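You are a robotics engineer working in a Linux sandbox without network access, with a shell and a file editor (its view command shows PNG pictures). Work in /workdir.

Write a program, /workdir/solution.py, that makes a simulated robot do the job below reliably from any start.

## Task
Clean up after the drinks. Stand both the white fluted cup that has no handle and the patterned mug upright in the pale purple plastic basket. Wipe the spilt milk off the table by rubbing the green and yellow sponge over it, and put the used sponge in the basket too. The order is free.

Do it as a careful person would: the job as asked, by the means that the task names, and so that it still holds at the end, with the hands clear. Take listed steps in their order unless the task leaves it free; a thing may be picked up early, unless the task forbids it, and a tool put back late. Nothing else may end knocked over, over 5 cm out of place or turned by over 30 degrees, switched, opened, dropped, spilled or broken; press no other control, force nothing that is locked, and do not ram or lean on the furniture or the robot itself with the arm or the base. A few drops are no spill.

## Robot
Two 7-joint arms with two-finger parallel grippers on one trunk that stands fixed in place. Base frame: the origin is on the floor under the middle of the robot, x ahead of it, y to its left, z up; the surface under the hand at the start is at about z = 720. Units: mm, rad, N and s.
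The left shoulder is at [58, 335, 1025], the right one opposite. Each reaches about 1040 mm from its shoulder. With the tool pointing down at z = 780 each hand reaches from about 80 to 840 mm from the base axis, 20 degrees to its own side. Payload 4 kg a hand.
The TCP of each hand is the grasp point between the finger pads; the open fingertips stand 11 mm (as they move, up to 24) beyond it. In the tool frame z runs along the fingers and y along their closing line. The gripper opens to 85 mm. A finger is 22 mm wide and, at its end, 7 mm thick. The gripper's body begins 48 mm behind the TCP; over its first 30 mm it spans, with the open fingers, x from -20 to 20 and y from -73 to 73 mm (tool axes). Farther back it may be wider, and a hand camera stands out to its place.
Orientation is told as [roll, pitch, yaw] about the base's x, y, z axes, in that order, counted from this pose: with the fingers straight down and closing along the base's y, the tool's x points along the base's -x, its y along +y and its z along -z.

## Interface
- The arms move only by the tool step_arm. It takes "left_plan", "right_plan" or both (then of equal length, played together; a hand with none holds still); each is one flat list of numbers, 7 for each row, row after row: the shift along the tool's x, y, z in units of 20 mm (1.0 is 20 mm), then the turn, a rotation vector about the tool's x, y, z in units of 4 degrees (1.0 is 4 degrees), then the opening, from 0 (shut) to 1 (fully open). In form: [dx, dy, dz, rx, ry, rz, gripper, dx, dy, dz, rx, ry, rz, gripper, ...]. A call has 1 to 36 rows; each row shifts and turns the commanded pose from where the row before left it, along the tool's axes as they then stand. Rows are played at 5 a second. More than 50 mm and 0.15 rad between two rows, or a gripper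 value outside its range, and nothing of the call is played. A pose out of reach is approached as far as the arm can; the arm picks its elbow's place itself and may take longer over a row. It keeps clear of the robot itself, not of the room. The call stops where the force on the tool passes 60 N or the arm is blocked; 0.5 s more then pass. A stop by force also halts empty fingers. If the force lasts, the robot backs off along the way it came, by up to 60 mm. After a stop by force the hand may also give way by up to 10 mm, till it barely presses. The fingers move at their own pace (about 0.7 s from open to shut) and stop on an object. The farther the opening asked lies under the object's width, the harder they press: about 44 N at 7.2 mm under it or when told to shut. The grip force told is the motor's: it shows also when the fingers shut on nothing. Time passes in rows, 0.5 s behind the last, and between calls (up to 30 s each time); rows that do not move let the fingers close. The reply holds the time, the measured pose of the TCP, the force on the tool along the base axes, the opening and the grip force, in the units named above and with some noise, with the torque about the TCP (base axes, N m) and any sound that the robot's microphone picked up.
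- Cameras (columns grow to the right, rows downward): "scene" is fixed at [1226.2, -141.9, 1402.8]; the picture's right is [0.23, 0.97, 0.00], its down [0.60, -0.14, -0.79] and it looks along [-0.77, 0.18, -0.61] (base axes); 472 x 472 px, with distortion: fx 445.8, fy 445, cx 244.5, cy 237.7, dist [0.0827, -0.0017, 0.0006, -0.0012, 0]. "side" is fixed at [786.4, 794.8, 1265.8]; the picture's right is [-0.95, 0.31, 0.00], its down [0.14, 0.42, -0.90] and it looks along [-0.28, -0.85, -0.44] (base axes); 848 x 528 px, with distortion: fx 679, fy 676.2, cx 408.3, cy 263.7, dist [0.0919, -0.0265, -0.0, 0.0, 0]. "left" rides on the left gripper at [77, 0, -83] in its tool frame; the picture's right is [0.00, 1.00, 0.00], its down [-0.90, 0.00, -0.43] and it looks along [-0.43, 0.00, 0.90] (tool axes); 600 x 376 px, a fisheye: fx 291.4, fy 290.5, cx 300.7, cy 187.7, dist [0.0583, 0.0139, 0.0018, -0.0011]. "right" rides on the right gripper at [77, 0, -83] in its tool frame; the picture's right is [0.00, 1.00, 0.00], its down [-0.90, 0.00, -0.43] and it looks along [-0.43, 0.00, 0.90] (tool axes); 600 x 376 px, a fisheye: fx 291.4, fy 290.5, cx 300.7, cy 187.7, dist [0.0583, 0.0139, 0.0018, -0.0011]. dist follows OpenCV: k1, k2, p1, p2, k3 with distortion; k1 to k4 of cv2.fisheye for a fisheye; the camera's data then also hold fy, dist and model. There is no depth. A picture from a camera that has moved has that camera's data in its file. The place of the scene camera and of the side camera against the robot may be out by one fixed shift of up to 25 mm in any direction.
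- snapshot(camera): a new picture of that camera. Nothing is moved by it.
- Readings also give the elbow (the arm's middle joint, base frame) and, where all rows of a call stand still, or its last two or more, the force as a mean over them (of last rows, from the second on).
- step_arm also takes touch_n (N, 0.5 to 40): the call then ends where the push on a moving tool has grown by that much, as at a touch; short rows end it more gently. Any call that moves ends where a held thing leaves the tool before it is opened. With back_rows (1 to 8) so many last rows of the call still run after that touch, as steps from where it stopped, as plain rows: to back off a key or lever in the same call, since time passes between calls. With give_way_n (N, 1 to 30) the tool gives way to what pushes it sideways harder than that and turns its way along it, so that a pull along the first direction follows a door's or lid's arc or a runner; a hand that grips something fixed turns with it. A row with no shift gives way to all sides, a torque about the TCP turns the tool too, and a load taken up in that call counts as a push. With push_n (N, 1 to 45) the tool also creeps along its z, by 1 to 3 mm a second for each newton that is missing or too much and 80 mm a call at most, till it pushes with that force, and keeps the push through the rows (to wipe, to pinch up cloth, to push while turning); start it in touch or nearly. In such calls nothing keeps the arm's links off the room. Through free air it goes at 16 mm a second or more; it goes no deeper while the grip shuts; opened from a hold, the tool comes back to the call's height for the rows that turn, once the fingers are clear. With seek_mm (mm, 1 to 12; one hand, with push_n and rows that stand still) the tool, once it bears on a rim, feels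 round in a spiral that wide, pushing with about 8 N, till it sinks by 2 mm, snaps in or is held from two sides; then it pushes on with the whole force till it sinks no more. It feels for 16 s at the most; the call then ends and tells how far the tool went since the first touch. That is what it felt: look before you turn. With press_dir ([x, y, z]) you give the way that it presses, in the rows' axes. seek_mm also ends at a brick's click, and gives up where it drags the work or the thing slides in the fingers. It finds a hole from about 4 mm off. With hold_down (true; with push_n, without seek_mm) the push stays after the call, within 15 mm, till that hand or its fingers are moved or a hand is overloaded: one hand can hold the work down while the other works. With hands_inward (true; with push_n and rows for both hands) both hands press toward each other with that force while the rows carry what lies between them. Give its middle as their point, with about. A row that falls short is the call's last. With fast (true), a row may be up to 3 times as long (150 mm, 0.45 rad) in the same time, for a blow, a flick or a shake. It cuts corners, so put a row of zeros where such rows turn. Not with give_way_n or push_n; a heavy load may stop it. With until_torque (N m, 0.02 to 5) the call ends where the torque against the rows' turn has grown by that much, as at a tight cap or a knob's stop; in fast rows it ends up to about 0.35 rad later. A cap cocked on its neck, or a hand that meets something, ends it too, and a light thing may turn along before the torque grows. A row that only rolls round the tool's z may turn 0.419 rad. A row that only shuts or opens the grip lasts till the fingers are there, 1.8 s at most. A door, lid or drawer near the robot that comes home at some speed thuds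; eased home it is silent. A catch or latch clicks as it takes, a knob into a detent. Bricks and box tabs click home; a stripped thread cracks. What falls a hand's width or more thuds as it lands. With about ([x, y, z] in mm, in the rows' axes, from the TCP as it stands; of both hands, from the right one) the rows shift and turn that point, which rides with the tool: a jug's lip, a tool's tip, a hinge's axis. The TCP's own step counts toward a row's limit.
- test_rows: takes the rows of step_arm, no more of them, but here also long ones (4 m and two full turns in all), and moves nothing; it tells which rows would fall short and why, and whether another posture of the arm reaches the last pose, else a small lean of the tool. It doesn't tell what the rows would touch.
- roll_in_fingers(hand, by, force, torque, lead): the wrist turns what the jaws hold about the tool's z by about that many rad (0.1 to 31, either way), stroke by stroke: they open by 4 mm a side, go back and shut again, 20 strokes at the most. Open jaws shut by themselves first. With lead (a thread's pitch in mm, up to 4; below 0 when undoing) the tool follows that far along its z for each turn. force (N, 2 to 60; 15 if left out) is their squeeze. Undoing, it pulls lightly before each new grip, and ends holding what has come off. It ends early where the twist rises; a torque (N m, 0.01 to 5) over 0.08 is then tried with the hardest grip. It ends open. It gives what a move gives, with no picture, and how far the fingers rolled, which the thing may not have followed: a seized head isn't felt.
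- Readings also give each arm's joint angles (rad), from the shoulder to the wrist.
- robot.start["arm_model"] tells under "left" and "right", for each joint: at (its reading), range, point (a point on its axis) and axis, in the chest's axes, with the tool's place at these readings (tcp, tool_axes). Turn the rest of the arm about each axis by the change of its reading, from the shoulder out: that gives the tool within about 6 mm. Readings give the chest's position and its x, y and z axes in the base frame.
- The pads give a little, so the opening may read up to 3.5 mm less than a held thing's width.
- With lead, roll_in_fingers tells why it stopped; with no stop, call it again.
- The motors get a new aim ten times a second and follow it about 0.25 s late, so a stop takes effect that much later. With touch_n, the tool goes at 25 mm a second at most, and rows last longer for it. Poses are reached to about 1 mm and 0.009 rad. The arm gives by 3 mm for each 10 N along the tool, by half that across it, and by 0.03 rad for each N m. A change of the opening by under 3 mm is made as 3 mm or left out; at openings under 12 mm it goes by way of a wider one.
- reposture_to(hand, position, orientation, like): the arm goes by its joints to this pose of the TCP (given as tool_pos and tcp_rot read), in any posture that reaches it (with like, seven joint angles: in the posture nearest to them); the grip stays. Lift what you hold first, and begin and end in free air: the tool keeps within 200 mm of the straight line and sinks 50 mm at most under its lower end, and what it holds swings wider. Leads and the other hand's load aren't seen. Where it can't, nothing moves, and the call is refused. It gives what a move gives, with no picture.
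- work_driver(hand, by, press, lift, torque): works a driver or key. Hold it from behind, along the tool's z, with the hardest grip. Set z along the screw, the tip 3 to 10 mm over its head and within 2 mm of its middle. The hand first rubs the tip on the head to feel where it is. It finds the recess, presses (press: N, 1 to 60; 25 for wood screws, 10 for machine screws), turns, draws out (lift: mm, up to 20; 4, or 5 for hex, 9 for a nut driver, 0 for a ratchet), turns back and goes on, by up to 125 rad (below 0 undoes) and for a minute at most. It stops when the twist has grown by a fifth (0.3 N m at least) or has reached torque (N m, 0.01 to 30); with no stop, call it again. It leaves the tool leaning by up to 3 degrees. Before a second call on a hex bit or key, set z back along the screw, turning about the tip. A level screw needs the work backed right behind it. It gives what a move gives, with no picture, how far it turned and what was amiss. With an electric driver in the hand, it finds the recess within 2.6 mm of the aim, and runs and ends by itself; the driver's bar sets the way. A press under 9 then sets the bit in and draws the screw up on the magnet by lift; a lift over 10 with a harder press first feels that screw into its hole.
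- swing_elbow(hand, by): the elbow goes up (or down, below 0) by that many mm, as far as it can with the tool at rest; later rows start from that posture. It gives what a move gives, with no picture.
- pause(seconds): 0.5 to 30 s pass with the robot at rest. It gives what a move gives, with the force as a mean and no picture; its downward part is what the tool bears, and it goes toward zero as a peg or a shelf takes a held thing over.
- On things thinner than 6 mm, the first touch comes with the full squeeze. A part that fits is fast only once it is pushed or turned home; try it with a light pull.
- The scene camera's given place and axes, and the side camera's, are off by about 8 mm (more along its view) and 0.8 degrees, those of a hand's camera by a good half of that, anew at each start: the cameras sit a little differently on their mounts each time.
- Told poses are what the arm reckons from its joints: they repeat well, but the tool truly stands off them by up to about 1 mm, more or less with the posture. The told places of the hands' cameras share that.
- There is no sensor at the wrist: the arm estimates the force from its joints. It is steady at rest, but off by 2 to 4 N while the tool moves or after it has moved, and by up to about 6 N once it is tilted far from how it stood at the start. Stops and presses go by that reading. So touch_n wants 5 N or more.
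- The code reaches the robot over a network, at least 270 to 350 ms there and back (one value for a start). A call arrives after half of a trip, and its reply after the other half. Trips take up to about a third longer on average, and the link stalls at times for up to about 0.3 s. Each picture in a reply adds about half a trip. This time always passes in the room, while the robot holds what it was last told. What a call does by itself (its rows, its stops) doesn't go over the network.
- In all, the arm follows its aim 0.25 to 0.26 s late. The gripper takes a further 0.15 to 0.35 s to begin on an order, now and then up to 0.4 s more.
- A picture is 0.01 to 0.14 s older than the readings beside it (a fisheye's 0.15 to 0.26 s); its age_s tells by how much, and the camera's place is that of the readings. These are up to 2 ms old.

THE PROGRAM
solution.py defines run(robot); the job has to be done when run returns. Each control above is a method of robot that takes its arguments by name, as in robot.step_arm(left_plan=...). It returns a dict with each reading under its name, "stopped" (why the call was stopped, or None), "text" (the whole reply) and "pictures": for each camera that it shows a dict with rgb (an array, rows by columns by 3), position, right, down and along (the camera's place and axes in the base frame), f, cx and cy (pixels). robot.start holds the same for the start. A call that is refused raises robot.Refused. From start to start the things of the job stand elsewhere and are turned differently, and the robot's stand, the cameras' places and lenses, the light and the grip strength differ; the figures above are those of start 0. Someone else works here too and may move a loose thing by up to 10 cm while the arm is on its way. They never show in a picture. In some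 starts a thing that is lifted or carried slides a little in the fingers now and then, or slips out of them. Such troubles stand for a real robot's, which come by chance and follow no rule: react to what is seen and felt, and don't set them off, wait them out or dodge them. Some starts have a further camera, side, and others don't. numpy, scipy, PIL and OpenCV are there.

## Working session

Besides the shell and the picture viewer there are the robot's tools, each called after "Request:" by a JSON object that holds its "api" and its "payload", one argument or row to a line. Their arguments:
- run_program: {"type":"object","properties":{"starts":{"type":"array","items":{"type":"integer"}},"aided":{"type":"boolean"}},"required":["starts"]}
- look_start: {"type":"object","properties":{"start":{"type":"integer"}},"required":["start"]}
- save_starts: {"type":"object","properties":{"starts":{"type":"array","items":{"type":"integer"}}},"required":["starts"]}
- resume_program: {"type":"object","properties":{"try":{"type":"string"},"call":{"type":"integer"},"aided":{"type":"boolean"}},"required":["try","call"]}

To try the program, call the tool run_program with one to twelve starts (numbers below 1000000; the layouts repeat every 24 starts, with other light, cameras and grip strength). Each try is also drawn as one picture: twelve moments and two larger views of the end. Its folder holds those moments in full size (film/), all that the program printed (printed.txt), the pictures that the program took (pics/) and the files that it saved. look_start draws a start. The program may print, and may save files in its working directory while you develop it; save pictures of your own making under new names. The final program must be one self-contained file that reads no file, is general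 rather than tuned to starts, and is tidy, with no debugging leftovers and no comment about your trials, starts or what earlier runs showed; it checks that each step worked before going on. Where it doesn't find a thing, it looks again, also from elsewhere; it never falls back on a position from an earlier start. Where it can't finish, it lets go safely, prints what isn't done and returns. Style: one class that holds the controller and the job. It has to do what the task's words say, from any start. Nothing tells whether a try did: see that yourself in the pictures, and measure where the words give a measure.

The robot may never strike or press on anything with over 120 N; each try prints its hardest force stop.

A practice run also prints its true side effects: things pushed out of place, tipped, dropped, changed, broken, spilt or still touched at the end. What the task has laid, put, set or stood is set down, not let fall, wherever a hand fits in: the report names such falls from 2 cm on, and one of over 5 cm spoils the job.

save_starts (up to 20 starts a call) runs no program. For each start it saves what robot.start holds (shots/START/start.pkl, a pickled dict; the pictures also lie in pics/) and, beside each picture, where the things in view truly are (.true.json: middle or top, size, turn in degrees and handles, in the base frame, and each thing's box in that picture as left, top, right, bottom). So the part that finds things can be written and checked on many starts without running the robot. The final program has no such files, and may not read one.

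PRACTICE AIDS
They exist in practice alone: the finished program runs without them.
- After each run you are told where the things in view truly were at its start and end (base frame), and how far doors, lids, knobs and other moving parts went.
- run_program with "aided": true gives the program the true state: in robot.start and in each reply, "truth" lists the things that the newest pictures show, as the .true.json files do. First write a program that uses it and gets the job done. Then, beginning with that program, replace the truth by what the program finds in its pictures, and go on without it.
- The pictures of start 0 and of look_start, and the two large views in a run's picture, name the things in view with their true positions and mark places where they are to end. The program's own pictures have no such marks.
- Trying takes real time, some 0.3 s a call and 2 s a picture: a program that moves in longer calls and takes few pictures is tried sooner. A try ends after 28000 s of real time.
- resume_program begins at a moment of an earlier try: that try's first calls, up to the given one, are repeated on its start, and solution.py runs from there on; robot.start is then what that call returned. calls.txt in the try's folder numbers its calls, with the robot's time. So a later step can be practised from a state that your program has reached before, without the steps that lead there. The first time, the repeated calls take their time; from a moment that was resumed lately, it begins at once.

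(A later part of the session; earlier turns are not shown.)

Request:
{"api": "run_program", "payload": {
  "starts": [52,53,54,55,56,57,58,59,60,61,62,63]
}}

```text
start 52: the program ran to its end; ended at 285 s after 108 calls; force stops 0; side effects: none; picture: runs/028_start52/film.png
truly, at the start (base frame, mm): white fluted cup middle [495.0, 195.0, 757.0], turned -118.0 degrees; plastic basket top [403.0, -202.0, 723.0], turned 110.0 degrees; patterned mug middle [853.0, -41.0, 763.0], turned 60.0 degrees; sponge middle [778.0, 212.0, 736.0]; plastic basket middle [403.0, -202.0, 771.0], turned 110.0 degrees; large paper tissue middle [382.0, -213.0, 725.0], its own corners [[365.0, -284.0, 727.0], [445.0, -251.0, 726.0], [400.0, -142.0, 725.0], [319.0, -175.0, 724.0]], 100% lying open; small paper tissue middle [344.0, -236.0, 724.0], its own corners [[332.0, -288.0, 725.0], [391.0, -262.0, 724.0], [357.0, -183.0, 724.0], [297.0, -210.0, 724.0]], 100% lying open; zip bag middle [352.0, -198.0, 726.0], its own corners [[312.0, -307.0, 727.0], [454.0, -253.0, 726.0], [393.0, -93.0, 724.0], [252.0, -147.0, 725.0]], 100% lying open; tiny off-white bottle cap middle [565.0, 300.0, 764.0], turned 90.0 degrees; drinking glass middle [330.0, 350.0, 772.0], turned 90.0 degrees; tiny off-white bottle middle [565.0, 300.0, 744.0], turned 90.0 degrees
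truly, at the end (base frame, mm): white fluted cup middle [452.0, -129.0, 760.0], turned -123.0 degrees; plastic basket top [403.0, -202.0, 723.0], turned 110.0 degrees; patterned mug middle [504.0, -229.0, 766.0], turned -9.0 degrees; sponge middle [347.0, -201.0, 742.0]; plastic basket middle [403.0, -202.0, 771.0], turned 110.0 degrees; kettle lid middle [579.0, 752.0, 923.0], turned to -0.0 degrees (shut 0.0, open 85.0); small pink-lidded box lid middle [390.0, 520.0, 761.0], turned 62.0 degrees; small pink-lidded box middle [390.0, 520.0, 741.0], turned 62.0 degrees; small purple bottle cap middle [655.0, 590.0, 786.0], turned 90.0 degrees; small blue stapler arm middle [395.0, 660.0, 741.0], turned to -0.0 degrees (shut 0.0, open 13.0); kettle switch middle [580.0, 848.0, 922.0], turned to -0.0 degrees (shut 0.0, open 12.0); steel kettle middle [580.0, 772.0, 831.0], turned 90.0 degrees; small blue stapler middle [395.0, 660.0, 730.0], turned 125.0 degrees; black mesh pen cup middle [285.0, 660.0, 769.0], turned 90.0 degrees; small purple bottle middle [655.0, 590.0, 755.0], turned 90.0 degrees; drinking glass middle [330.0, 350.0, 772.0], turned 90.0 degrees
truly, parts that move: steel stapler arm turns from 0 (shut) to 13 (open) degrees: -0 at the start, -0 to -0 on the way, -0 at the end; table cutlery drawer slides from 0 (shut) to 280 (open) mm: 0 at the start, 0 to 0 on the way, 0 at the end; kettle lid turns from 0 (shut) to 85 (open) degrees: -0 at the start, -0 to -0 on the way, -0 at the end; small blue stapler arm turns from 0 (shut) to 13 (open) degrees: -0 at the start, -0 to -0 on the way, -0 at the end; kettle switch turns from 0 (shut) to 12 (open) degrees: -0 at the start, -0 to -0 on the way, -0 at the end; table stationery drawer slides from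 0 (shut) to 280 (open) mm: 0 at the start, 0 to 0 on the way, 0 at the end
Trouble: stopped in row 5 (right hand): the held thing left the tool; the commanded pose is now the measured one
Done.

start 53: the program ran to its end; ended at 274 s after 92 calls; force stops 0; side effects: none; picture: runs/028_start53/film.png
truly, at the start (base frame, mm): white fluted cup middle [725.0, 97.0, 757.0], turned 30.0 degrees; plastic basket top [479.0, -161.0, 723.0], turned -1.0 degrees; patterned mug middle [779.0, -194.0, 763.0], turned -16.0 degrees; sponge middle [854.0, 158.0, 736.0]; plastic basket middle [479.0, -161.0, 771.0], turned -1.0 degrees; small pink-lidded box lid middle [440.0, 570.0, 761.0], turned 62.0 degrees; kettle lid middle [629.0, 802.0, 923.0], turned to -0.0 degrees (shut 0.0, open 85.0); black mesh pen cup middle [335.0, 710.0, 769.0], turned 90.0 degrees; small pink-lidded box middle [440.0, 570.0, 741.0], turned 62.0 degrees; small blue stapler arm middle [445.0, 710.0, 741.0], turned to -0.0 degrees (shut 0.0, open 13.0); small blue stapler middle [445.0, 710.0, 730.0], turned 125.0 degrees; large paper tissue middle [476.0, -136.0, 725.0], its own corners [[416.0, -94.0, 727.0], [417.0, -181.0, 726.0], [535.0, -179.0, 725.0], [534.0, -92.0, 724.0]], 100% lying open; zip bag middle [501.0, -113.0, 726.0], its own corners [[414.0, -37.0, 728.0], [413.0, -189.0, 726.0], [584.0, -189.0, 724.0], [584.0, -38.0, 725.0]], 100% lying open; small paper tissue middle [468.0, -93.0, 724.0], its own corners [[423.0, -62.0, 725.0], [427.0, -127.0, 724.0], [512.0, -123.0, 724.0], [509.0, -58.0, 724.0]], 100% lying open; kettle switch middle [630.0, 898.0, 922.0], turned to -0.0 degrees (shut 0.0, open 12.0); sugar box lid middle [335.0, 870.0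, 786.0], turned 98.0 degrees
truly, at the end (base frame, mm): white fluted cup middle [530.0, -232.0, 760.0], turned 29.0 degrees; plastic basket top [479.0, -161.0, 723.0], turned -1.0 degrees; patterned mug middle [423.0, -214.0, 766.0], turned 115.0 degrees; sponge middle [471.0, -110.0, 743.0]; plastic basket middle [479.0, -161.0, 771.0], turned -1.0 degrees; small pink-lidded box lid middle [440.0, 570.0, 761.0], turned 62.0 degrees; small pink-lidded box middle [440.0, 570.0, 741.0], turned 62.0 degrees; kettle lid middle [629.0, 802.0, 923.0], turned to -0.0 degrees (shut 0.0, open 85.0); drinking glass middle [380.0, 400.0, 772.0], turned 90.0 degrees; small blue stapler arm middle [445.0, 710.0, 741.0], turned to -0.0 degrees (shut 0.0, open 13.0); black mesh pen cup middle [335.0, 710.0, 769.0], turned 90.0 degrees; small blue stapler middle [445.0, 710.0, 730.0], turned 125.0 degrees; small purple bottle cap middle [705.0, 640.0, 786.0], turned 90.0 degrees; tiny off-white bottle cap middle [615.0, 350.0, 764.0], turned 90.0 degrees; small purple bottle middle [705.0, 640.0, 755.0], turned 90.0 degrees; steel kettle middle [630.0, 822.0, 831.0], turned 90.0 degrees
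truly, parts that move: kettle lid turns from 0 (shut) to 85 (open) degrees: -0 at the start, -0 to -0 on the way, -0 at the end; small blue stapler arm turns from 0 (shut) to 13 (open) degrees: -0 at the start, -0 to -0 on the way, -0 at the end; kettle switch turns from 0 (shut) to 12 (open) degrees: -0 at the start, -0 to -0 on the way, -0 at the end; steel stapler arm turns from 0 (shut) to 13 (open) degrees: -0 at the start, -0 to -0 on the way, -0 at the end; table cutlery drawer slides from 0 (shut) to 280 (open) mm: 0 at the start, 0 to 0 on the way, 0 at the end
Done.

start 54: the program ran to its end; ended at 255 s after 91 calls; force stops 0; side effects: none; picture: runs/028_start54/film.png
truly, at the start (base frame, mm): white fluted cup middle [699.0, 119.0, 757.0], turned 62.0 degrees; plastic basket top [385.0, -201.0, 723.0], turned 85.0 degrees; patterned mug middle [705.0, -304.0, 763.0], turned 89.0 degrees; sponge middle [556.0, 218.0, 736.0]; plastic basket middle [385.0, -201.0, 771.0], turned 85.0 degrees; large paper tissue middle [361.0, -202.0, 725.0], its own corners [[315.0, -259.0, 727.0], [401.0, -263.0, 726.0], [407.0, -145.0, 725.0], [320.0, -141.0, 724.0]], 100% lying open; zip bag middle [340.0, -175.0, 726.0], its own corners [[258.0, -257.0, 727.0], [409.0, -269.0, 726.0], [422.0, -98.0, 724.0], [271.0, -87.0, 725.0]], 100% lying open; small paper tissue middle [317.0, -207.0, 724.0], its own corners [[283.0, -249.0, 725.0], [348.0, -250.0, 724.0], [350.0, -165.0, 724.0], [285.0, -163.0, 724.0]], 100% lying open; tiny off-white bottle cap middle [565.0, 300.0, 764.0], turned 90.0 degrees; tiny off-white bottle middle [565.0, 300.0, 744.0], turned 90.0 degrees; drinking glass middle [330.0, 350.0, 772.0], turned 90.0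 degrees
truly, at the end (base frame, mm): white fluted cup middle [458.0, -155.0, 760.0], turned 57.0 degrees; plastic basket top [385.0, -201.0, 723.0], turned 85.0 degrees; patterned mug middle [442.0, -242.0, 766.0], turned 119.0 degrees; sponge middle [331.0, -197.0, 743.0]; plastic basket middle [385.0, -201.0, 771.0], turned 85.0 degrees; kettle lid middle [579.0, 752.0, 923.0], turned to -0.0 degrees (shut 0.0, open 85.0); small pink-lidded box lid middle [390.0, 520.0, 761.0], turned 62.0 degrees; small pink-lidded box middle [390.0, 520.0, 741.0], turned 62.0 degrees; small purple bottle cap middle [655.0, 590.0, 786.0], turned 90.0 degrees; small blue stapler arm middle [395.0, 660.0, 741.0], turned to -0.0 degrees (shut 0.0, open 13.0); kettle switch middle [580.0, 848.0, 922.0], turned to -0.0 degrees (shut 0.0, open 12.0); steel kettle middle [580.0, 772.0, 831.0], turned 90.0 degrees; small blue stapler middle [395.0, 660.0, 730.0], turned 125.0 degrees; black mesh pen cup middle [285.0, 660.0, 769.0], turned 90.0 degrees; small purple bottle middle [655.0, 590.0, 755.0], turned 90.0 degrees; drinking glass middle [330.0, 350.0, 772.0], turned 90.0 degrees
truly, parts that move: steel stapler arm turns from 0 (shut) to 13 (open) degrees: -0 at the start, -0 to -0 on the way, -0 at the end; kettle lid turns from 0 (shut) to 85 (open) degrees: -0 at the start, -0 to -0 on the way, -0 at the end; small blue stapler arm turns from 0 (shut) to 13 (open) degrees: -0 at the start, -0 to -0 on the way, -0 at the end; kettle switch turns from 0 (shut) to 12 (open) degrees: -0 at the start, -0 to -0 on the way, -0 at the end
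Done.

start 55: the program ran to its end; ended at 262 s after 94 calls; force stops 0; side effects: none; picture: runs/028_start55/film.png
truly, at the start (base frame, mm): white fluted cup middle [478.0, 359.0, 757.0], turned 81.0 degrees; plastic basket top [404.0, -98.0, 723.0], turned 105.0 degrees; patterned mug middle [813.0, 67.0, 763.0], turned -31.0 degrees; sponge middle [902.0, 247.0, 736.0]; plastic basket middle [404.0, -98.0, 771.0], turned 105.0 degrees; tiny off-white bottle cap middle [565.0, 400.0, 764.0], turned 90.0 degrees; tiny off-white bottle middle [565.0, 400.0, 744.0], turned 90.0 degrees; drinking glass middle [330.0, 450.0, 772.0], turned 90.0 degrees; large paper tissue middle [382.0, -107.0, 725.0], its own corners [[358.0, -176.0, 727.0], [441.0, -151.0, 726.0], [406.0, -38.0, 725.0], [323.0, -64.0, 724.0]], 100% lying open; zip bag middle [353.0, -89.0, 726.0], its own corners [[304.0, -194.0, 727.0], [450.0, -153.0, 726.0], [404.0, 11.0, 724.0], [258.0, -31.0, 725.0]], 100% lying open; small paper tissue middle [342.0, -127.0, 724.0], its own corners [[325.0, -178.0, 725.0], [387.0, -157.0, 724.0], [359.0, -76.0, 724.0], [297.0, -97.0, 724.0]], 100% lying open; steel stapler middle [664.0, 426.0, 729.0], turned 65.0 degrees; steel stapler arm middle [678.0, 419.0, 728.0], turned to -0.0 degrees (shut 0.0, open 13.0)
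truly, at the end (base frame, mm): white fluted cup middle [458.0, -30.0, 760.0], turned 70.0 degrees; plastic basket top [404.0, -98.0, 723.0], turned 105.0 degrees; patterned mug middle [471.0, -139.0, 766.0], turned -142.0 degrees; sponge middle [356.0, -110.0, 743.0]; plastic basket middle [404.0, -98.0, 771.0], turned 105.0 degrees; small pink-lidded box lid middle [390.0, 620.0, 761.0], turned 62.0 degrees; small pink-lidded box middle [390.0, 620.0, 741.0], turned 62.0 degrees; drinking glass middle [330.0, 450.0, 772.0], turned 90.0 degrees; tiny off-white bottle cap middle [565.0, 400.0, 764.0], turned 90.0 degrees; small purple bottle cap middle [655.0, 690.0, 786.0], turned 90.0 degrees; tiny off-white bottle middle [565.0, 400.0, 744.0], turned 90.0 degrees; small blue stapler arm middle [395.0, 760.0, 741.0], turned to -0.0 degrees (shut 0.0, open 13.0); small purple bottle middle [655.0, 690.0, 755.0], turned 90.0 degrees; small blue stapler middle [395.0, 760.0, 730.0], turned 125.0 degrees; black mesh pen cup middle [285.0, 760.0, 769.0], turned 90.0 degrees; steel stapler middle [664.0, 426.0, 729.0], turned 65.0 degrees
truly, parts that move: steel stapler arm turns from 0 (shut) to 13 (open) degrees: -0 at the start, -0 to -0 on the way, -0 at the end; small blue stapler arm turns from 0 (shut) to 13 (open) degrees: -0 at the start, -0 to -0 on the way, -0 at the end
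Done.

start 56: the program ran to its end; ended at 253 s after 90 calls; force stops 0; side effects: none; picture: runs/028_start56/film.png
truly, at the start (base frame, mm): white fluted cup middle [665.0, -216.0, 757.0], turned -28.0 degrees; plastic basket top [827.0, 189.0, 723.0], turned 1.0 degrees; patterned mug middle [626.0, 221.0, 763.0], turned 95.0 degrees; sponge middle [316.0, -77.0, 736.0]; plastic basket middle [827.0, 189.0, 771.0], turned 1.0 degrees; tiny off-white bottle cap middle [585.0, -300.0, 764.0], turned -90.0 degrees; steel stapler arm middle [472.0, -319.0, 728.0], turned to -0.0 degrees (shut 0.0, open 13.0); tiny off-white bottle middle [585.0, -300.0, 744.0], turned -90.0 degrees; steel stapler middle [485.0, -326.0, 729.0], turned -115.0 degrees; small paper tissue middle [814.0, 255.0, 724.0], its own corners [[769.0, 284.0, 725.0], [774.0, 219.0, 724.0], [860.0, 226.0, 724.0], [855.0, 291.0, 724.0]], 100% lying open; large paper tissue middle [823.0, 212.0, 725.0], its own corners [[762.0, 252.0, 727.0], [767.0, 165.0, 726.0], [885.0, 172.0, 725.0], [880.0, 258.0, 724.0]], 100% lying open
truly, at the end (base frame, mm): white fluted cup middle [878.0, 119.0, 760.0], turned -28.0 degrees; plastic basket top [827.0, 189.0, 723.0], turned 1.0 degrees; patterned mug middle [789.0, 127.0, 766.0], turned 35.0 degrees; sponge middle [806.0, 240.0, 743.0]; plastic basket middle [827.0, 189.0, 771.0], turned 1.0 degrees; kettle lid middle [571.0, -752.0, 923.0], turned to -0.0 degrees (shut 0.0, open 85.0); small purple bottle cap middle [495.0, -590.0, 786.0], turned -90.0 degrees; small purple bottle middle [495.0, -590.0, 755.0], turned -90.0 degrees; kettle switch middle [570.0, -848.0, 922.0], turned to -0.0 degrees (shut 0.0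, open 12.0); steel kettle middle [570.0, -772.0, 831.0], turned -90.0 degrees; kettle base middle [570.0, -750.0, 733.0], turned -90.0 degrees; steel stapler middle [485.0, -326.0, 729.0], turned -115.0 degrees; steel stapler arm middle [472.0, -319.0, 728.0], turned to -0.0 degrees (shut 0.0, open 13.0); tiny off-white bottle cap middle [585.0, -300.0, 764.0], turned -90.0 degrees; small pink-lidded box lid middle [760.0, -520.0, 761.0], turned -118.0 degrees; tiny off-white bottle middle [585.0, -300.0, 744.0], turned -90.0 degrees
truly, parts that move: steel stapler arm turns from 0 (shut) to 13 (open) degrees: -0 at the start, -0 to -0 on the way, -0 at the end; kettle lid turns from 0 (shut) to 85 (open) degrees: -0 at the start, -0 to -0 on the way, -0 at the end; kettle switch turns from 0 (shut) to 12 (open) degrees: -0 at the start, -0 to -0 on the way, -0 at the end
Done.

start 57: the program ran to its end; ended at 246 s after 88 calls; force stops 0; side effects: none; picture: runs/028_start57/film.png
truly, at the start (base frame, mm): white fluted cup middle [722.0, 175.0, 757.0], turned 88.0 degrees; plastic basket top [402.0, -139.0, 723.0], turned -86.0 degrees; patterned mug middle [864.0, -132.0, 763.0], turned 8.0 degrees; sponge middle [824.0, 320.0, 736.0]; plastic basket middle [402.0, -139.0, 771.0], turned -86.0 degrees; tiny off-white bottle cap middle [615.0, 400.0, 764.0], turned 90.0 degrees; drinking glass middle [380.0, 450.0, 772.0], turned 90.0 degrees; tiny off-white bottle middle [615.0, 400.0, 744.0], turned 90.0 degrees; zip bag middle [449.0, -158.0, 726.0], its own corners [[519.0, -65.0, 728.0], [368.0, -75.0, 726.0], [379.0, -246.0, 724.0], [531.0, -235.0, 725.0]], 100% lying open; large paper tissue middle [425.0, -134.0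, 725.0], its own corners [[462.0, -72.0, 727.0], [376.0, -79.0, 726.0], [387.0, -197.0, 725.0], [474.0, -189.0, 724.0]], 100% lying open; small paper tissue middle [468.0, -124.0, 724.0], its own corners [[495.0, -77.0, 725.0], [430.0, -85.0, 724.0], [441.0, -170.0, 724.0], [505.0, -162.0, 724.0]], 100% lying open; steel stapler middle [714.0, 426.0, 729.0], turned 65.0 degrees; steel stapler arm middle [728.0, 420.0, 728.0], turned to -0.0 degrees (shut 0.0, open 13.0)
truly, at the end (base frame, mm): white fluted cup middle [334.0, -195.0, 760.0], turned 50.0 degrees; plastic basket top [402.0, -139.0, 723.0], turned -86.0 degrees; patterned mug middle [315.0, -81.0, 766.0], turned 152.0 degrees; sponge middle [462.0, -157.0, 742.0]; plastic basket middle [402.0, -139.0, 771.0], turned -86.0 degrees; small pink-lidded box lid middle [440.0, 620.0, 761.0], turned 62.0 degrees; small pink-lidded box middle [440.0, 620.0, 741.0], turned 62.0 degrees; drinking glass middle [380.0, 450.0, 772.0], turned 90.0 degrees; tiny off-white bottle cap middle [615.0, 400.0, 764.0], turned 90.0 degrees; kettle lid middle [629.0, 852.0, 923.0], turned to -0.0 degrees (shut 0.0, open 85.0); small blue stapler arm middle [445.0, 760.0, 741.0], turned to -0.0 degrees (shut 0.0, open 13.0); black mesh pen cup middle [335.0, 760.0, 769.0], turned 90.0 degrees; small blue stapler middle [445.0, 760.0, 730.0], turned 125.0 degrees; small purple bottle cap middle [705.0, 690.0, 786.0], turned 90.0 degrees; tiny off-white bottle middle [615.0, 400.0, 744.0], turned 90.0 degrees; small purple bottle middle [705.0, 690.0, 755.0], turned 90.0 degrees
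truly, parts that move: steel stapler arm turns from 0 (shut) to 13 (open) degrees: -0 at the start, -0 to -0 on the way, -0 at the end; kettle lid turns from 0 (shut) to 85 (open) degrees: -0 at the start, -0 to -0 on the way, -0 at the end; small blue stapler arm turns from 0 (shut) to 13 (open) degrees: -0 at the start, -0 to -0 on the way, -0 at the end
Done.

start 58: the program ran to its end; ended at 268 s after 91 calls; force stops 0; side effects: none; picture: runs/028_start58/film.png
truly, at the start (base frame, mm): white fluted cup middle [660.0, 151.0, 757.0], turned 83.0 degrees; plastic basket top [384.0, -167.0, 723.0], turned 75.0 degrees; patterned mug middle [867.0, -124.0, 763.0], turned -53.0 degrees; sponge middle [727.0, 11.0, 736.0]; plastic basket middle [384.0, -167.0, 771.0], turned 75.0 degrees; large paper tissue middle [361.0, -164.0, 725.0], its own corners [[306.0, -212.0, 727.0], [391.0, -231.0, 726.0], [417.0, -116.0, 725.0], [332.0, -97.0, 724.0]], 100% lying open; small paper tissue middle [317.0, -161.0, 724.0], its own corners [[277.0, -197.0, 725.0], [340.0, -209.0, 724.0], [357.0, -125.0, 724.0], [294.0, -112.0, 724.0]], 100% lying open; zip bag middle [346.0, -134.0, 726.0], its own corners [[250.0, -200.0, 727.0], [397.0, -238.0, 726.0], [440.0, -72.0, 725.0], [293.0, -35.0, 725.0]], 100% lying open; tiny off-white bottle cap middle [565.0, 350.0, 764.0], turned 90.0 degrees
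truly, at the end (base frame, mm): white fluted cup middle [466.0, -136.0, 760.0], turned 83.0 degrees; plastic basket top [384.0, -167.0, 723.0], turned 75.0 degrees; patterned mug middle [451.0, -220.0, 766.0], turned 37.0 degrees; sponge middle [321.0, -172.0, 743.0]; plastic basket middle [384.0, -167.0, 771.0], turned 75.0 degrees; small pink-lidded box lid middle [390.0, 570.0, 761.0], turned 62.0 degrees; small pink-lidded box middle [390.0, 570.0, 741.0], turned 62.0 degrees; small purple bottle cap middle [655.0, 640.0, 786.0], turned 90.0 degrees; small blue stapler arm middle [395.0, 710.0, 741.0], turned to -0.0 degrees (shut 0.0, open 13.0); drinking glass middle [330.0, 400.0, 772.0], turned 90.0 degrees; small blue stapler middle [395.0, 710.0, 730.0], turned 125.0 degrees; small purple bottle middle [655.0, 640.0, 755.0], turned 90.0 degrees; tiny off-white bottle cap middle [565.0, 350.0, 764.0], turned 90.0 degrees; black mesh pen cup middle [285.0, 710.0, 769.0], turned 90.0 degrees; steel kettle middle [580.0, 822.0, 831.0], turned 90.0 degrees; tiny off-white bottle middle [565.0, 350.0, 744.0], turned 90.0 degrees
truly, parts that move: steel stapler arm turns from 0 (shut) to 13 (open) degrees: -0 at the start, -0 to -0 on the way, -0 at the end; table cutlery drawer slides from 0 (shut) to 280 (open) mm: 0 at the start, 0 to 0 on the way, 0 at the end; small blue stapler arm turns from 0 (shut) to 13 (open) degrees: -0 at the start, -0 to -0 on the way, -0 at the end
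Done.

start 59: the program ran to its end; ended at 353 s after 131 calls; force stops 0; side effects: none; picture: runs/028_start59/film.png
truly, at the start (base frame, mm): white fluted cup middle [478.0, 247.0, 757.0], turned 34.0 degrees; plastic basket top [383.0, -102.0, 723.0], turned 167.0 degrees; patterned mug middle [698.0, -163.0, 763.0], turned 112.0 degrees; sponge middle [869.0, 165.0, 736.0]; plastic basket middle [383.0, -102.0, 771.0], turned 167.0 degrees; tiny off-white bottle cap middle [615.0, 400.0, 764.0], turned 90.0 degrees; tiny off-white bottle middle [615.0, 400.0, 744.0], turned 90.0 degrees; drinking glass middle [380.0, 450.0, 772.0], turned 90.0 degrees; small paper tissue middle [379.0, -171.0, 724.0], its own corners [[416.0, -210.0, 725.0], [427.0, -146.0, 724.0], [342.0, -132.0, 724.0], [331.0, -196.0, 724.0]], 100% lying open; large paper tissue middle [381.0, -127.0, 725.0], its own corners [[430.0, -181.0, 727.0], [447.0, -96.0, 726.0], [331.0, -73.0, 725.0], [315.0, -158.0, 724.0]], 100% lying open; zip bag middle [351.0, -144.0, 726.0], its own corners [[420.0, -237.0, 727.0], [453.0, -89.0, 726.0], [286.0, -52.0, 724.0], [254.0, -200.0, 725.0]], 100% lying open; steel stapler middle [714.0, 426.0, 729.0], turned 65.0 degrees; steel stapler arm middle [728.0, 419.0, 728.0], turned to -0.0 degrees (shut 0.0, open 13.0)
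truly, at the end (base frame, mm): white fluted cup middle [451.0, -46.0, 760.0], turned 97.0 degrees; plastic basket top [383.0, -102.0, 723.0], turned 167.0 degrees; patterned mug middle [361.0, -15.0, 766.0], turned 45.0 degrees; sponge middle [373.0, -155.0, 743.0]; plastic basket middle [383.0, -102.0, 771.0], turned 167.0 degrees; small pink-lidded box lid middle [440.0, 620.0, 761.0], turned 62.0 degrees; small pink-lidded box middle [440.0, 620.0, 741.0], turned 62.0 degrees; drinking glass middle [380.0, 450.0, 772.0], turned 90.0 degrees; tiny off-white bottle cap middle [615.0, 400.0, 764.0], turned 90.0 degrees; small blue stapler arm middle [445.0, 760.0, 741.0], turned to -0.0 degrees (shut 0.0, open 13.0); black mesh pen cup middle [335.0, 760.0, 769.0], turned 90.0 degrees; tiny off-white bottle middle [615.0, 400.0, 744.0], turned 90.0 degrees; small blue stapler middle [445.0, 760.0, 730.0], turned 125.0 degrees; small purple bottle cap middle [705.0, 690.0, 786.0], turned 90.0 degrees; small purple bottle middle [705.0, 690.0, 755.0], turned 90.0 degrees; steel stapler middle [714.0, 426.0, 729.0], turned 65.0 degrees
truly, parts that move: steel stapler arm turns from 0 (shut) to 13 (open) degrees: -0 at the start, -0 to -0 on the way, -0 at the end; table cutlery drawer slides from 0 (shut) to 280 (open) mm: 0 at the start, 0 to 0 on the way, 0 at the end; small blue stapler arm turns from 0 (shut) to 13 (open) degrees: -0 at the start, -0 to -0 on the way, -0 at the end
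Trouble: stopped in row 6 (left hand): the held thing left the tool; the commanded pose is now the measured one
Done.

start 60: the program ran to its end; ended at 279 s after 101 calls; force stops 0; side effects: none; picture: runs/028_start60/film.png
truly, at the start (base frame, mm): white fluted cup middle [483.0, 365.0, 757.0], turned 85.0 degrees; plastic basket top [427.0, -160.0, 723.0], turned 170.0 degrees; patterned mug middle [657.0, -108.0, 763.0], turned 6.0 degrees; sponge middle [906.0, -14.0, 736.0]; plastic basket middle [427.0, -160.0, 771.0], turned 170.0 degrees; zip bag middle [397.0, -202.0, 726.0], its own corners [[471.0, -291.0, 727.0], [497.0, -142.0, 726.0], [328.0, -112.0, 724.0], [303.0, -262.0, 725.0]], 100% lying open; large paper tissue middle [426.0, -183.0, 725.0], its own corners [[478.0, -235.0, 727.0], [491.0, -149.0, 726.0], [374.0, -132.0, 725.0], [362.0, -218.0, 724.0]], 100% lying open; small paper tissue middle [426.0, -228.0, 724.0], its own corners [[465.0, -265.0, 725.0], [473.0, -201.0, 724.0], [387.0, -190.0, 724.0], [380.0, -255.0, 724.0]], 100% lying open; tiny off-white bottle cap middle [565.0, 350.0, 764.0], turned 90.0 degrees
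truly, at the end (base frame, mm): white fluted cup middle [491.0, -100.0, 760.0], turned 85.0 degrees; plastic basket top [427.0, -160.0, 723.0], turned 170.0 degrees; patterned mug middle [406.0, -76.0, 766.0], turned 23.0 degrees; sponge middle [418.0, -212.0, 743.0]; plastic basket middle [427.0, -160.0, 771.0], turned 170.0 degrees; small pink-lidded box lid middle [390.0, 570.0, 761.0], turned 62.0 degrees; kettle lid middle [579.0, 802.0, 923.0], turned to -0.0 degrees (shut 0.0, open 85.0); small pink-lidded box middle [390.0, 570.0, 741.0], turned 62.0 degrees; small purple bottle cap middle [655.0, 640.0, 786.0], turned 90.0 degrees; small blue stapler arm middle [395.0, 710.0, 741.0], turned to -0.0 degrees (shut 0.0, open 13.0); drinking glass middle [330.0, 400.0, 772.0], turned 90.0 degrees; small blue stapler middle [395.0, 710.0, 730.0], turned 125.0 degrees; tiny off-white bottle cap middle [565.0, 350.0, 764.0], turned 90.0 degrees; small purple bottle middle [655.0, 640.0, 755.0], turned 90.0 degrees; black mesh pen cup middle [285.0, 710.0, 769.0], turned 90.0 degrees; steel kettle middle [580.0, 822.0, 831.0], turned 90.0 degrees
truly, parts that move: steel stapler arm turns from 0 (shut) to 13 (open) degrees: -0 at the start, -0 to -0 on the way, -0 at the end; small blue stapler arm turns from 0 (shut) to 13 (open) degrees: -0 at the start, -0 to -0 on the way, -0 at the end; kettle lid turns from 0 (shut) to 85 (open) degrees: -0 at the start, -0 to -0 on the way, -0 at the end
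Done.

start 61: the program ran to its end; ended at 264 s after 101 calls; force stops 0; side effects: none; picture: runs/028_start61/film.png
truly, at the start (base frame, mm): white fluted cup middle [582.0, 251.0, 757.0], turned -67.0 degrees; plastic basket top [446.0, -103.0, 723.0], turned 91.0 degrees; patterned mug middle [774.0, -199.0, 763.0], turned -162.0 degrees; sponge middle [908.0, 50.0, 736.0]; plastic basket middle [446.0, -103.0, 771.0], turned 91.0 degrees; large paper tissue middle [421.0, -107.0, 725.0], its own corners [[381.0, -168.0, 727.0], [468.0, -164.0, 726.0], [462.0, -46.0, 725.0], [375.0, -50.0, 724.0]], 100% lying open; small paper tissue middle [378.0, -116.0, 724.0], its own corners [[349.0, -162.0, 725.0], [414.0, -156.0, 724.0], [407.0, -71.0, 724.0], [342.0, -76.0, 724.0]], 100% lying open; tiny off-white bottle cap middle [565.0, 350.0, 764.0], turned 90.0 degrees; zip bag middle [398.0, -82.0, 726.0], its own corners [[324.0, -172.0, 728.0], [476.0, -168.0, 726.0], [471.0, 3.0, 724.0], [320.0, -2.0, 726.0]], 100% lying open; tiny off-white bottle middle [565.0, 350.0, 744.0], turned 90.0 degrees; drinking glass middle [330.0, 400.0, 772.0], turned 90.0 degrees
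truly, at the end (base frame, mm): white fluted cup middle [514.0, -51.0, 760.0], turned -67.0 degrees; plastic basket top [446.0, -103.0, 723.0], turned 91.0 degrees; patterned mug middle [504.0, -144.0, 766.0], turned 148.0 degrees; sponge middle [391.0, -103.0, 743.0]; plastic basket middle [446.0, -103.0, 771.0], turned 91.0 degrees; small pink-lidded box lid middle [390.0, 570.0, 761.0], turned 62.0 degrees; kettle lid middle [579.0, 802.0, 923.0], turned to -0.0 degrees (shut 0.0, open 85.0); small pink-lidded box middle [390.0, 570.0, 741.0], turned 62.0 degrees; small purple bottle cap middle [655.0, 640.0, 786.0], turned 90.0 degrees; small blue stapler arm middle [395.0, 710.0, 741.0], turned to -0.0 degrees (shut 0.0, open 13.0); drinking glass middle [330.0, 400.0, 772.0], turned 90.0 degrees; small blue stapler middle [395.0, 710.0, 730.0], turned 125.0 degrees; small purple bottle middle [655.0, 640.0, 755.0], turned 90.0 degrees; tiny off-white bottle cap middle [565.0, 350.0, 764.0], turned 90.0 degrees; black mesh pen cup middle [285.0, 710.0, 769.0], turned 90.0 degrees; steel kettle middle [580.0, 822.0, 831.0], turned 90.0 degrees
truly, parts that move: steel stapler arm turns from 0 (shut) to 13 (open) degrees: -0 at the start, -0 to -0 on the way, -0 at the end; table cutlery drawer slides from 0 (shut) to 280 (open) mm: 0 at the start, 0 to 0 on the way, 0 at the end; kettle lid turns from 0 (shut) to 85 (open) degrees: -0 at the start, -0 to -0 on the way, -0 at the end; small blue stapler arm turns from 0 (shut) to 13 (open) degrees: -0 at the start, -0 to -0 on the way, -0 at the end
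Done.

start 62: the program ran to its end; ended at 285 s after 110 calls; force stops 0; side effects: none; picture: runs/028_start62/film.png
truly, at the start (base frame, mm): white fluted cup middle [732.0, 139.0, 757.0], turned 168.0 degrees; plastic basket top [466.0, -162.0, 723.0], turned -76.0 degrees; patterned mug middle [772.0, -149.0, 763.0], turned -3.0 degrees; sponge middle [896.0, 182.0, 736.0]; plastic basket middle [466.0, -162.0, 771.0], turned -76.0 degrees; large paper tissue middle [489.0, -153.0, 725.0], its own corners [[514.0, -84.0, 727.0], [430.0, -108.0, 726.0], [464.0, -222.0, 725.0], [547.0, -197.0, 724.0]], 100% lying open; zip bag middle [517.0, -171.0, 726.0], its own corners [[568.0, -67.0, 727.0], [421.0, -106.0, 726.0], [465.0, -271.0, 724.0], [612.0, -232.0, 725.0]], 100% lying open; small paper tissue middle [529.0, -134.0, 724.0], its own corners [[547.0, -83.0, 725.0], [485.0, -103.0, 724.0], [511.0, -185.0, 724.0], [573.0, -165.0, 724.0]], 100% lying open; tiny off-white bottle cap middle [615.0, 350.0, 764.0], turned 90.0 degrees; drinking glass middle [380.0, 400.0, 772.0], turned 90.0 degrees
truly, at the end (base frame, mm): white fluted cup middle [410.0, -229.0, 760.0], turned 119.0 degrees; plastic basket top [466.0, -162.0, 723.0], turned -76.0 degrees; patterned mug middle [377.0, -146.0, 766.0], turned -120.0 degrees; sponge middle [522.0, -151.0, 743.0]; plastic basket middle [466.0, -162.0, 771.0], turned -76.0 degrees; small pink-lidded box lid middle [440.0, 570.0, 761.0], turned 62.0 degrees; small pink-lidded box middle [440.0, 570.0, 741.0], turned 62.0 degrees; kettle lid middle [629.0, 802.0, 923.0], turned to -0.0 degrees (shut 0.0, open 85.0); drinking glass middle [380.0, 400.0, 772.0], turned 90.0 degrees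; small blue stapler arm middle [445.0, 710.0, 741.0], turned to -0.0 degrees (shut 0.0, open 13.0); black mesh pen cup middle [335.0, 710.0, 769.0], turned 90.0 degrees; small blue stapler middle [445.0, 710.0, 730.0], turned 125.0 degrees; small purple bottle cap middle [705.0, 640.0, 786.0], turned 90.0 degrees; tiny off-white bottle cap middle [615.0, 350.0, 764.0], turned 90.0 degrees; small purple bottle middle [705.0, 640.0, 755.0], turned 90.0 degrees; steel kettle middle [630.0, 822.0, 831.0], turned 90.0 degrees
truly, parts that move: steel stapler arm turns from 0 (shut) to 13 (open) degrees: -0 at the start, -0 to -0 on the way, -0 at the end; table cutlery drawer slides from 0 (shut) to 280 (open) mm: 0 at the start, 0 to 0 on the way, 0 at the end; kettle lid turns from 0 (shut) to 85 (open) degrees: -0 at the start, -0 to -0 on the way, -0 at the end; small blue stapler arm turns from 0 (shut) to 13 (open) degrees: -0 at the start, -0 to -0 on the way, -0 at the end
Done.

start 63: the program ran to its end; ended at 262 s after 98 calls; force stops 0; side effects: none; picture: runs/028_start63/film.png
truly, at the start (base frame, mm): white fluted cup middle [429.0, 145.0, 757.0], turned 168.0 degrees; plastic basket top [372.0, -174.0, 723.0], turned 90.0 degrees; patterned mug middle [631.0, -163.0, 763.0], turned 78.0 degrees; sponge middle [856.0, 130.0, 736.0]; plastic basket middle [372.0, -174.0, 771.0], turned 90.0 degrees; tiny off-white bottle cap middle [565.0, 350.0, 764.0], turned 90.0 degrees; tiny off-white bottle middle [565.0, 350.0, 744.0], turned 90.0 degrees; large paper tissue middle [348.0, -178.0, 725.0], its own corners [[307.0, -238.0, 727.0], [394.0, -235.0, 726.0], [389.0, -117.0, 725.0], [303.0, -120.0, 724.0]], 100%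 lying open; steel stapler middle [664.0, 376.0, 729.0], turned 65.0 degrees; small paper tissue middle [305.0, -185.0, 724.0], its own corners [[274.0, -230.0, 725.0], [339.0, -227.0, 724.0], [335.0, -141.0, 724.0], [270.0, -144.0, 724.0]], 100% lying open; steel stapler arm middle [678.0, 370.0, 728.0], turned to -0.0 degrees (shut 0.0, open 13.0); drinking glass middle [330.0, 400.0, 772.0], turned 90.0 degrees; zip bag middle [325.0, -152.0, 726.0], its own corners [[250.0, -241.0, 727.0], [401.0, -240.0, 726.0], [401.0, -69.0, 724.0], [249.0, -70.0, 725.0]], 100% lying open
truly, at the end (base frame, mm): white fluted cup middle [440.0, -123.0, 760.0], turned 167.0 degrees; plastic basket top [372.0, -174.0, 723.0], turned 90.0 degrees; patterned mug middle [429.0, -215.0, 766.0], turned 147.0 degrees; sponge middle [319.0, -152.0, 742.0]; plastic basket middle [372.0, -174.0, 771.0], turned 90.0 degrees; small pink-lidded box lid middle [390.0, 570.0, 761.0], turned 62.0 degrees; kettle lid middle [579.0, 802.0, 923.0], turned to -0.0 degrees (shut 0.0, open 85.0); small pink-lidded box middle [390.0, 570.0, 741.0], turned 62.0 degrees; small purple bottle cap middle [655.0, 640.0, 786.0], turned 90.0 degrees; small blue stapler arm middle [395.0, 710.0, 741.0], turned to -0.0 degrees (shut 0.0, open 13.0); drinking glass middle [330.0, 400.0, 772.0], turned 90.0 degrees; small blue stapler middle [395.0, 710.0, 730.0], turned 125.0 degrees; small purple bottle middle [655.0, 640.0, 755.0], turned 90.0 degrees; tiny off-white bottle cap middle [565.0, 350.0, 764.0], turned 90.0 degrees; black mesh pen cup middle [285.0, 710.0, 769.0], turned 90.0 degrees; steel kettle middle [580.0, 822.0, 831.0], turned 90.0 degrees
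truly, parts that move: steel stapler arm turns from 0 (shut) to 13 (open) degrees: -0 at the start, -0 to -0 on the way, -0 at the end; table cutlery drawer slides from 0 (shut) to 280 (open) mm: 0 at the start, 0 to 0 on the way, 0 at the end; kettle lid turns from 0 (shut) to 85 (open) degrees: -0 at the start, -0 to -0 on the way, -0 at the end; small blue stapler arm turns from 0 (shut) to 13 (open) degrees: -0 at the start, -0 to -0 on the way, -0 at the end
Done.
```

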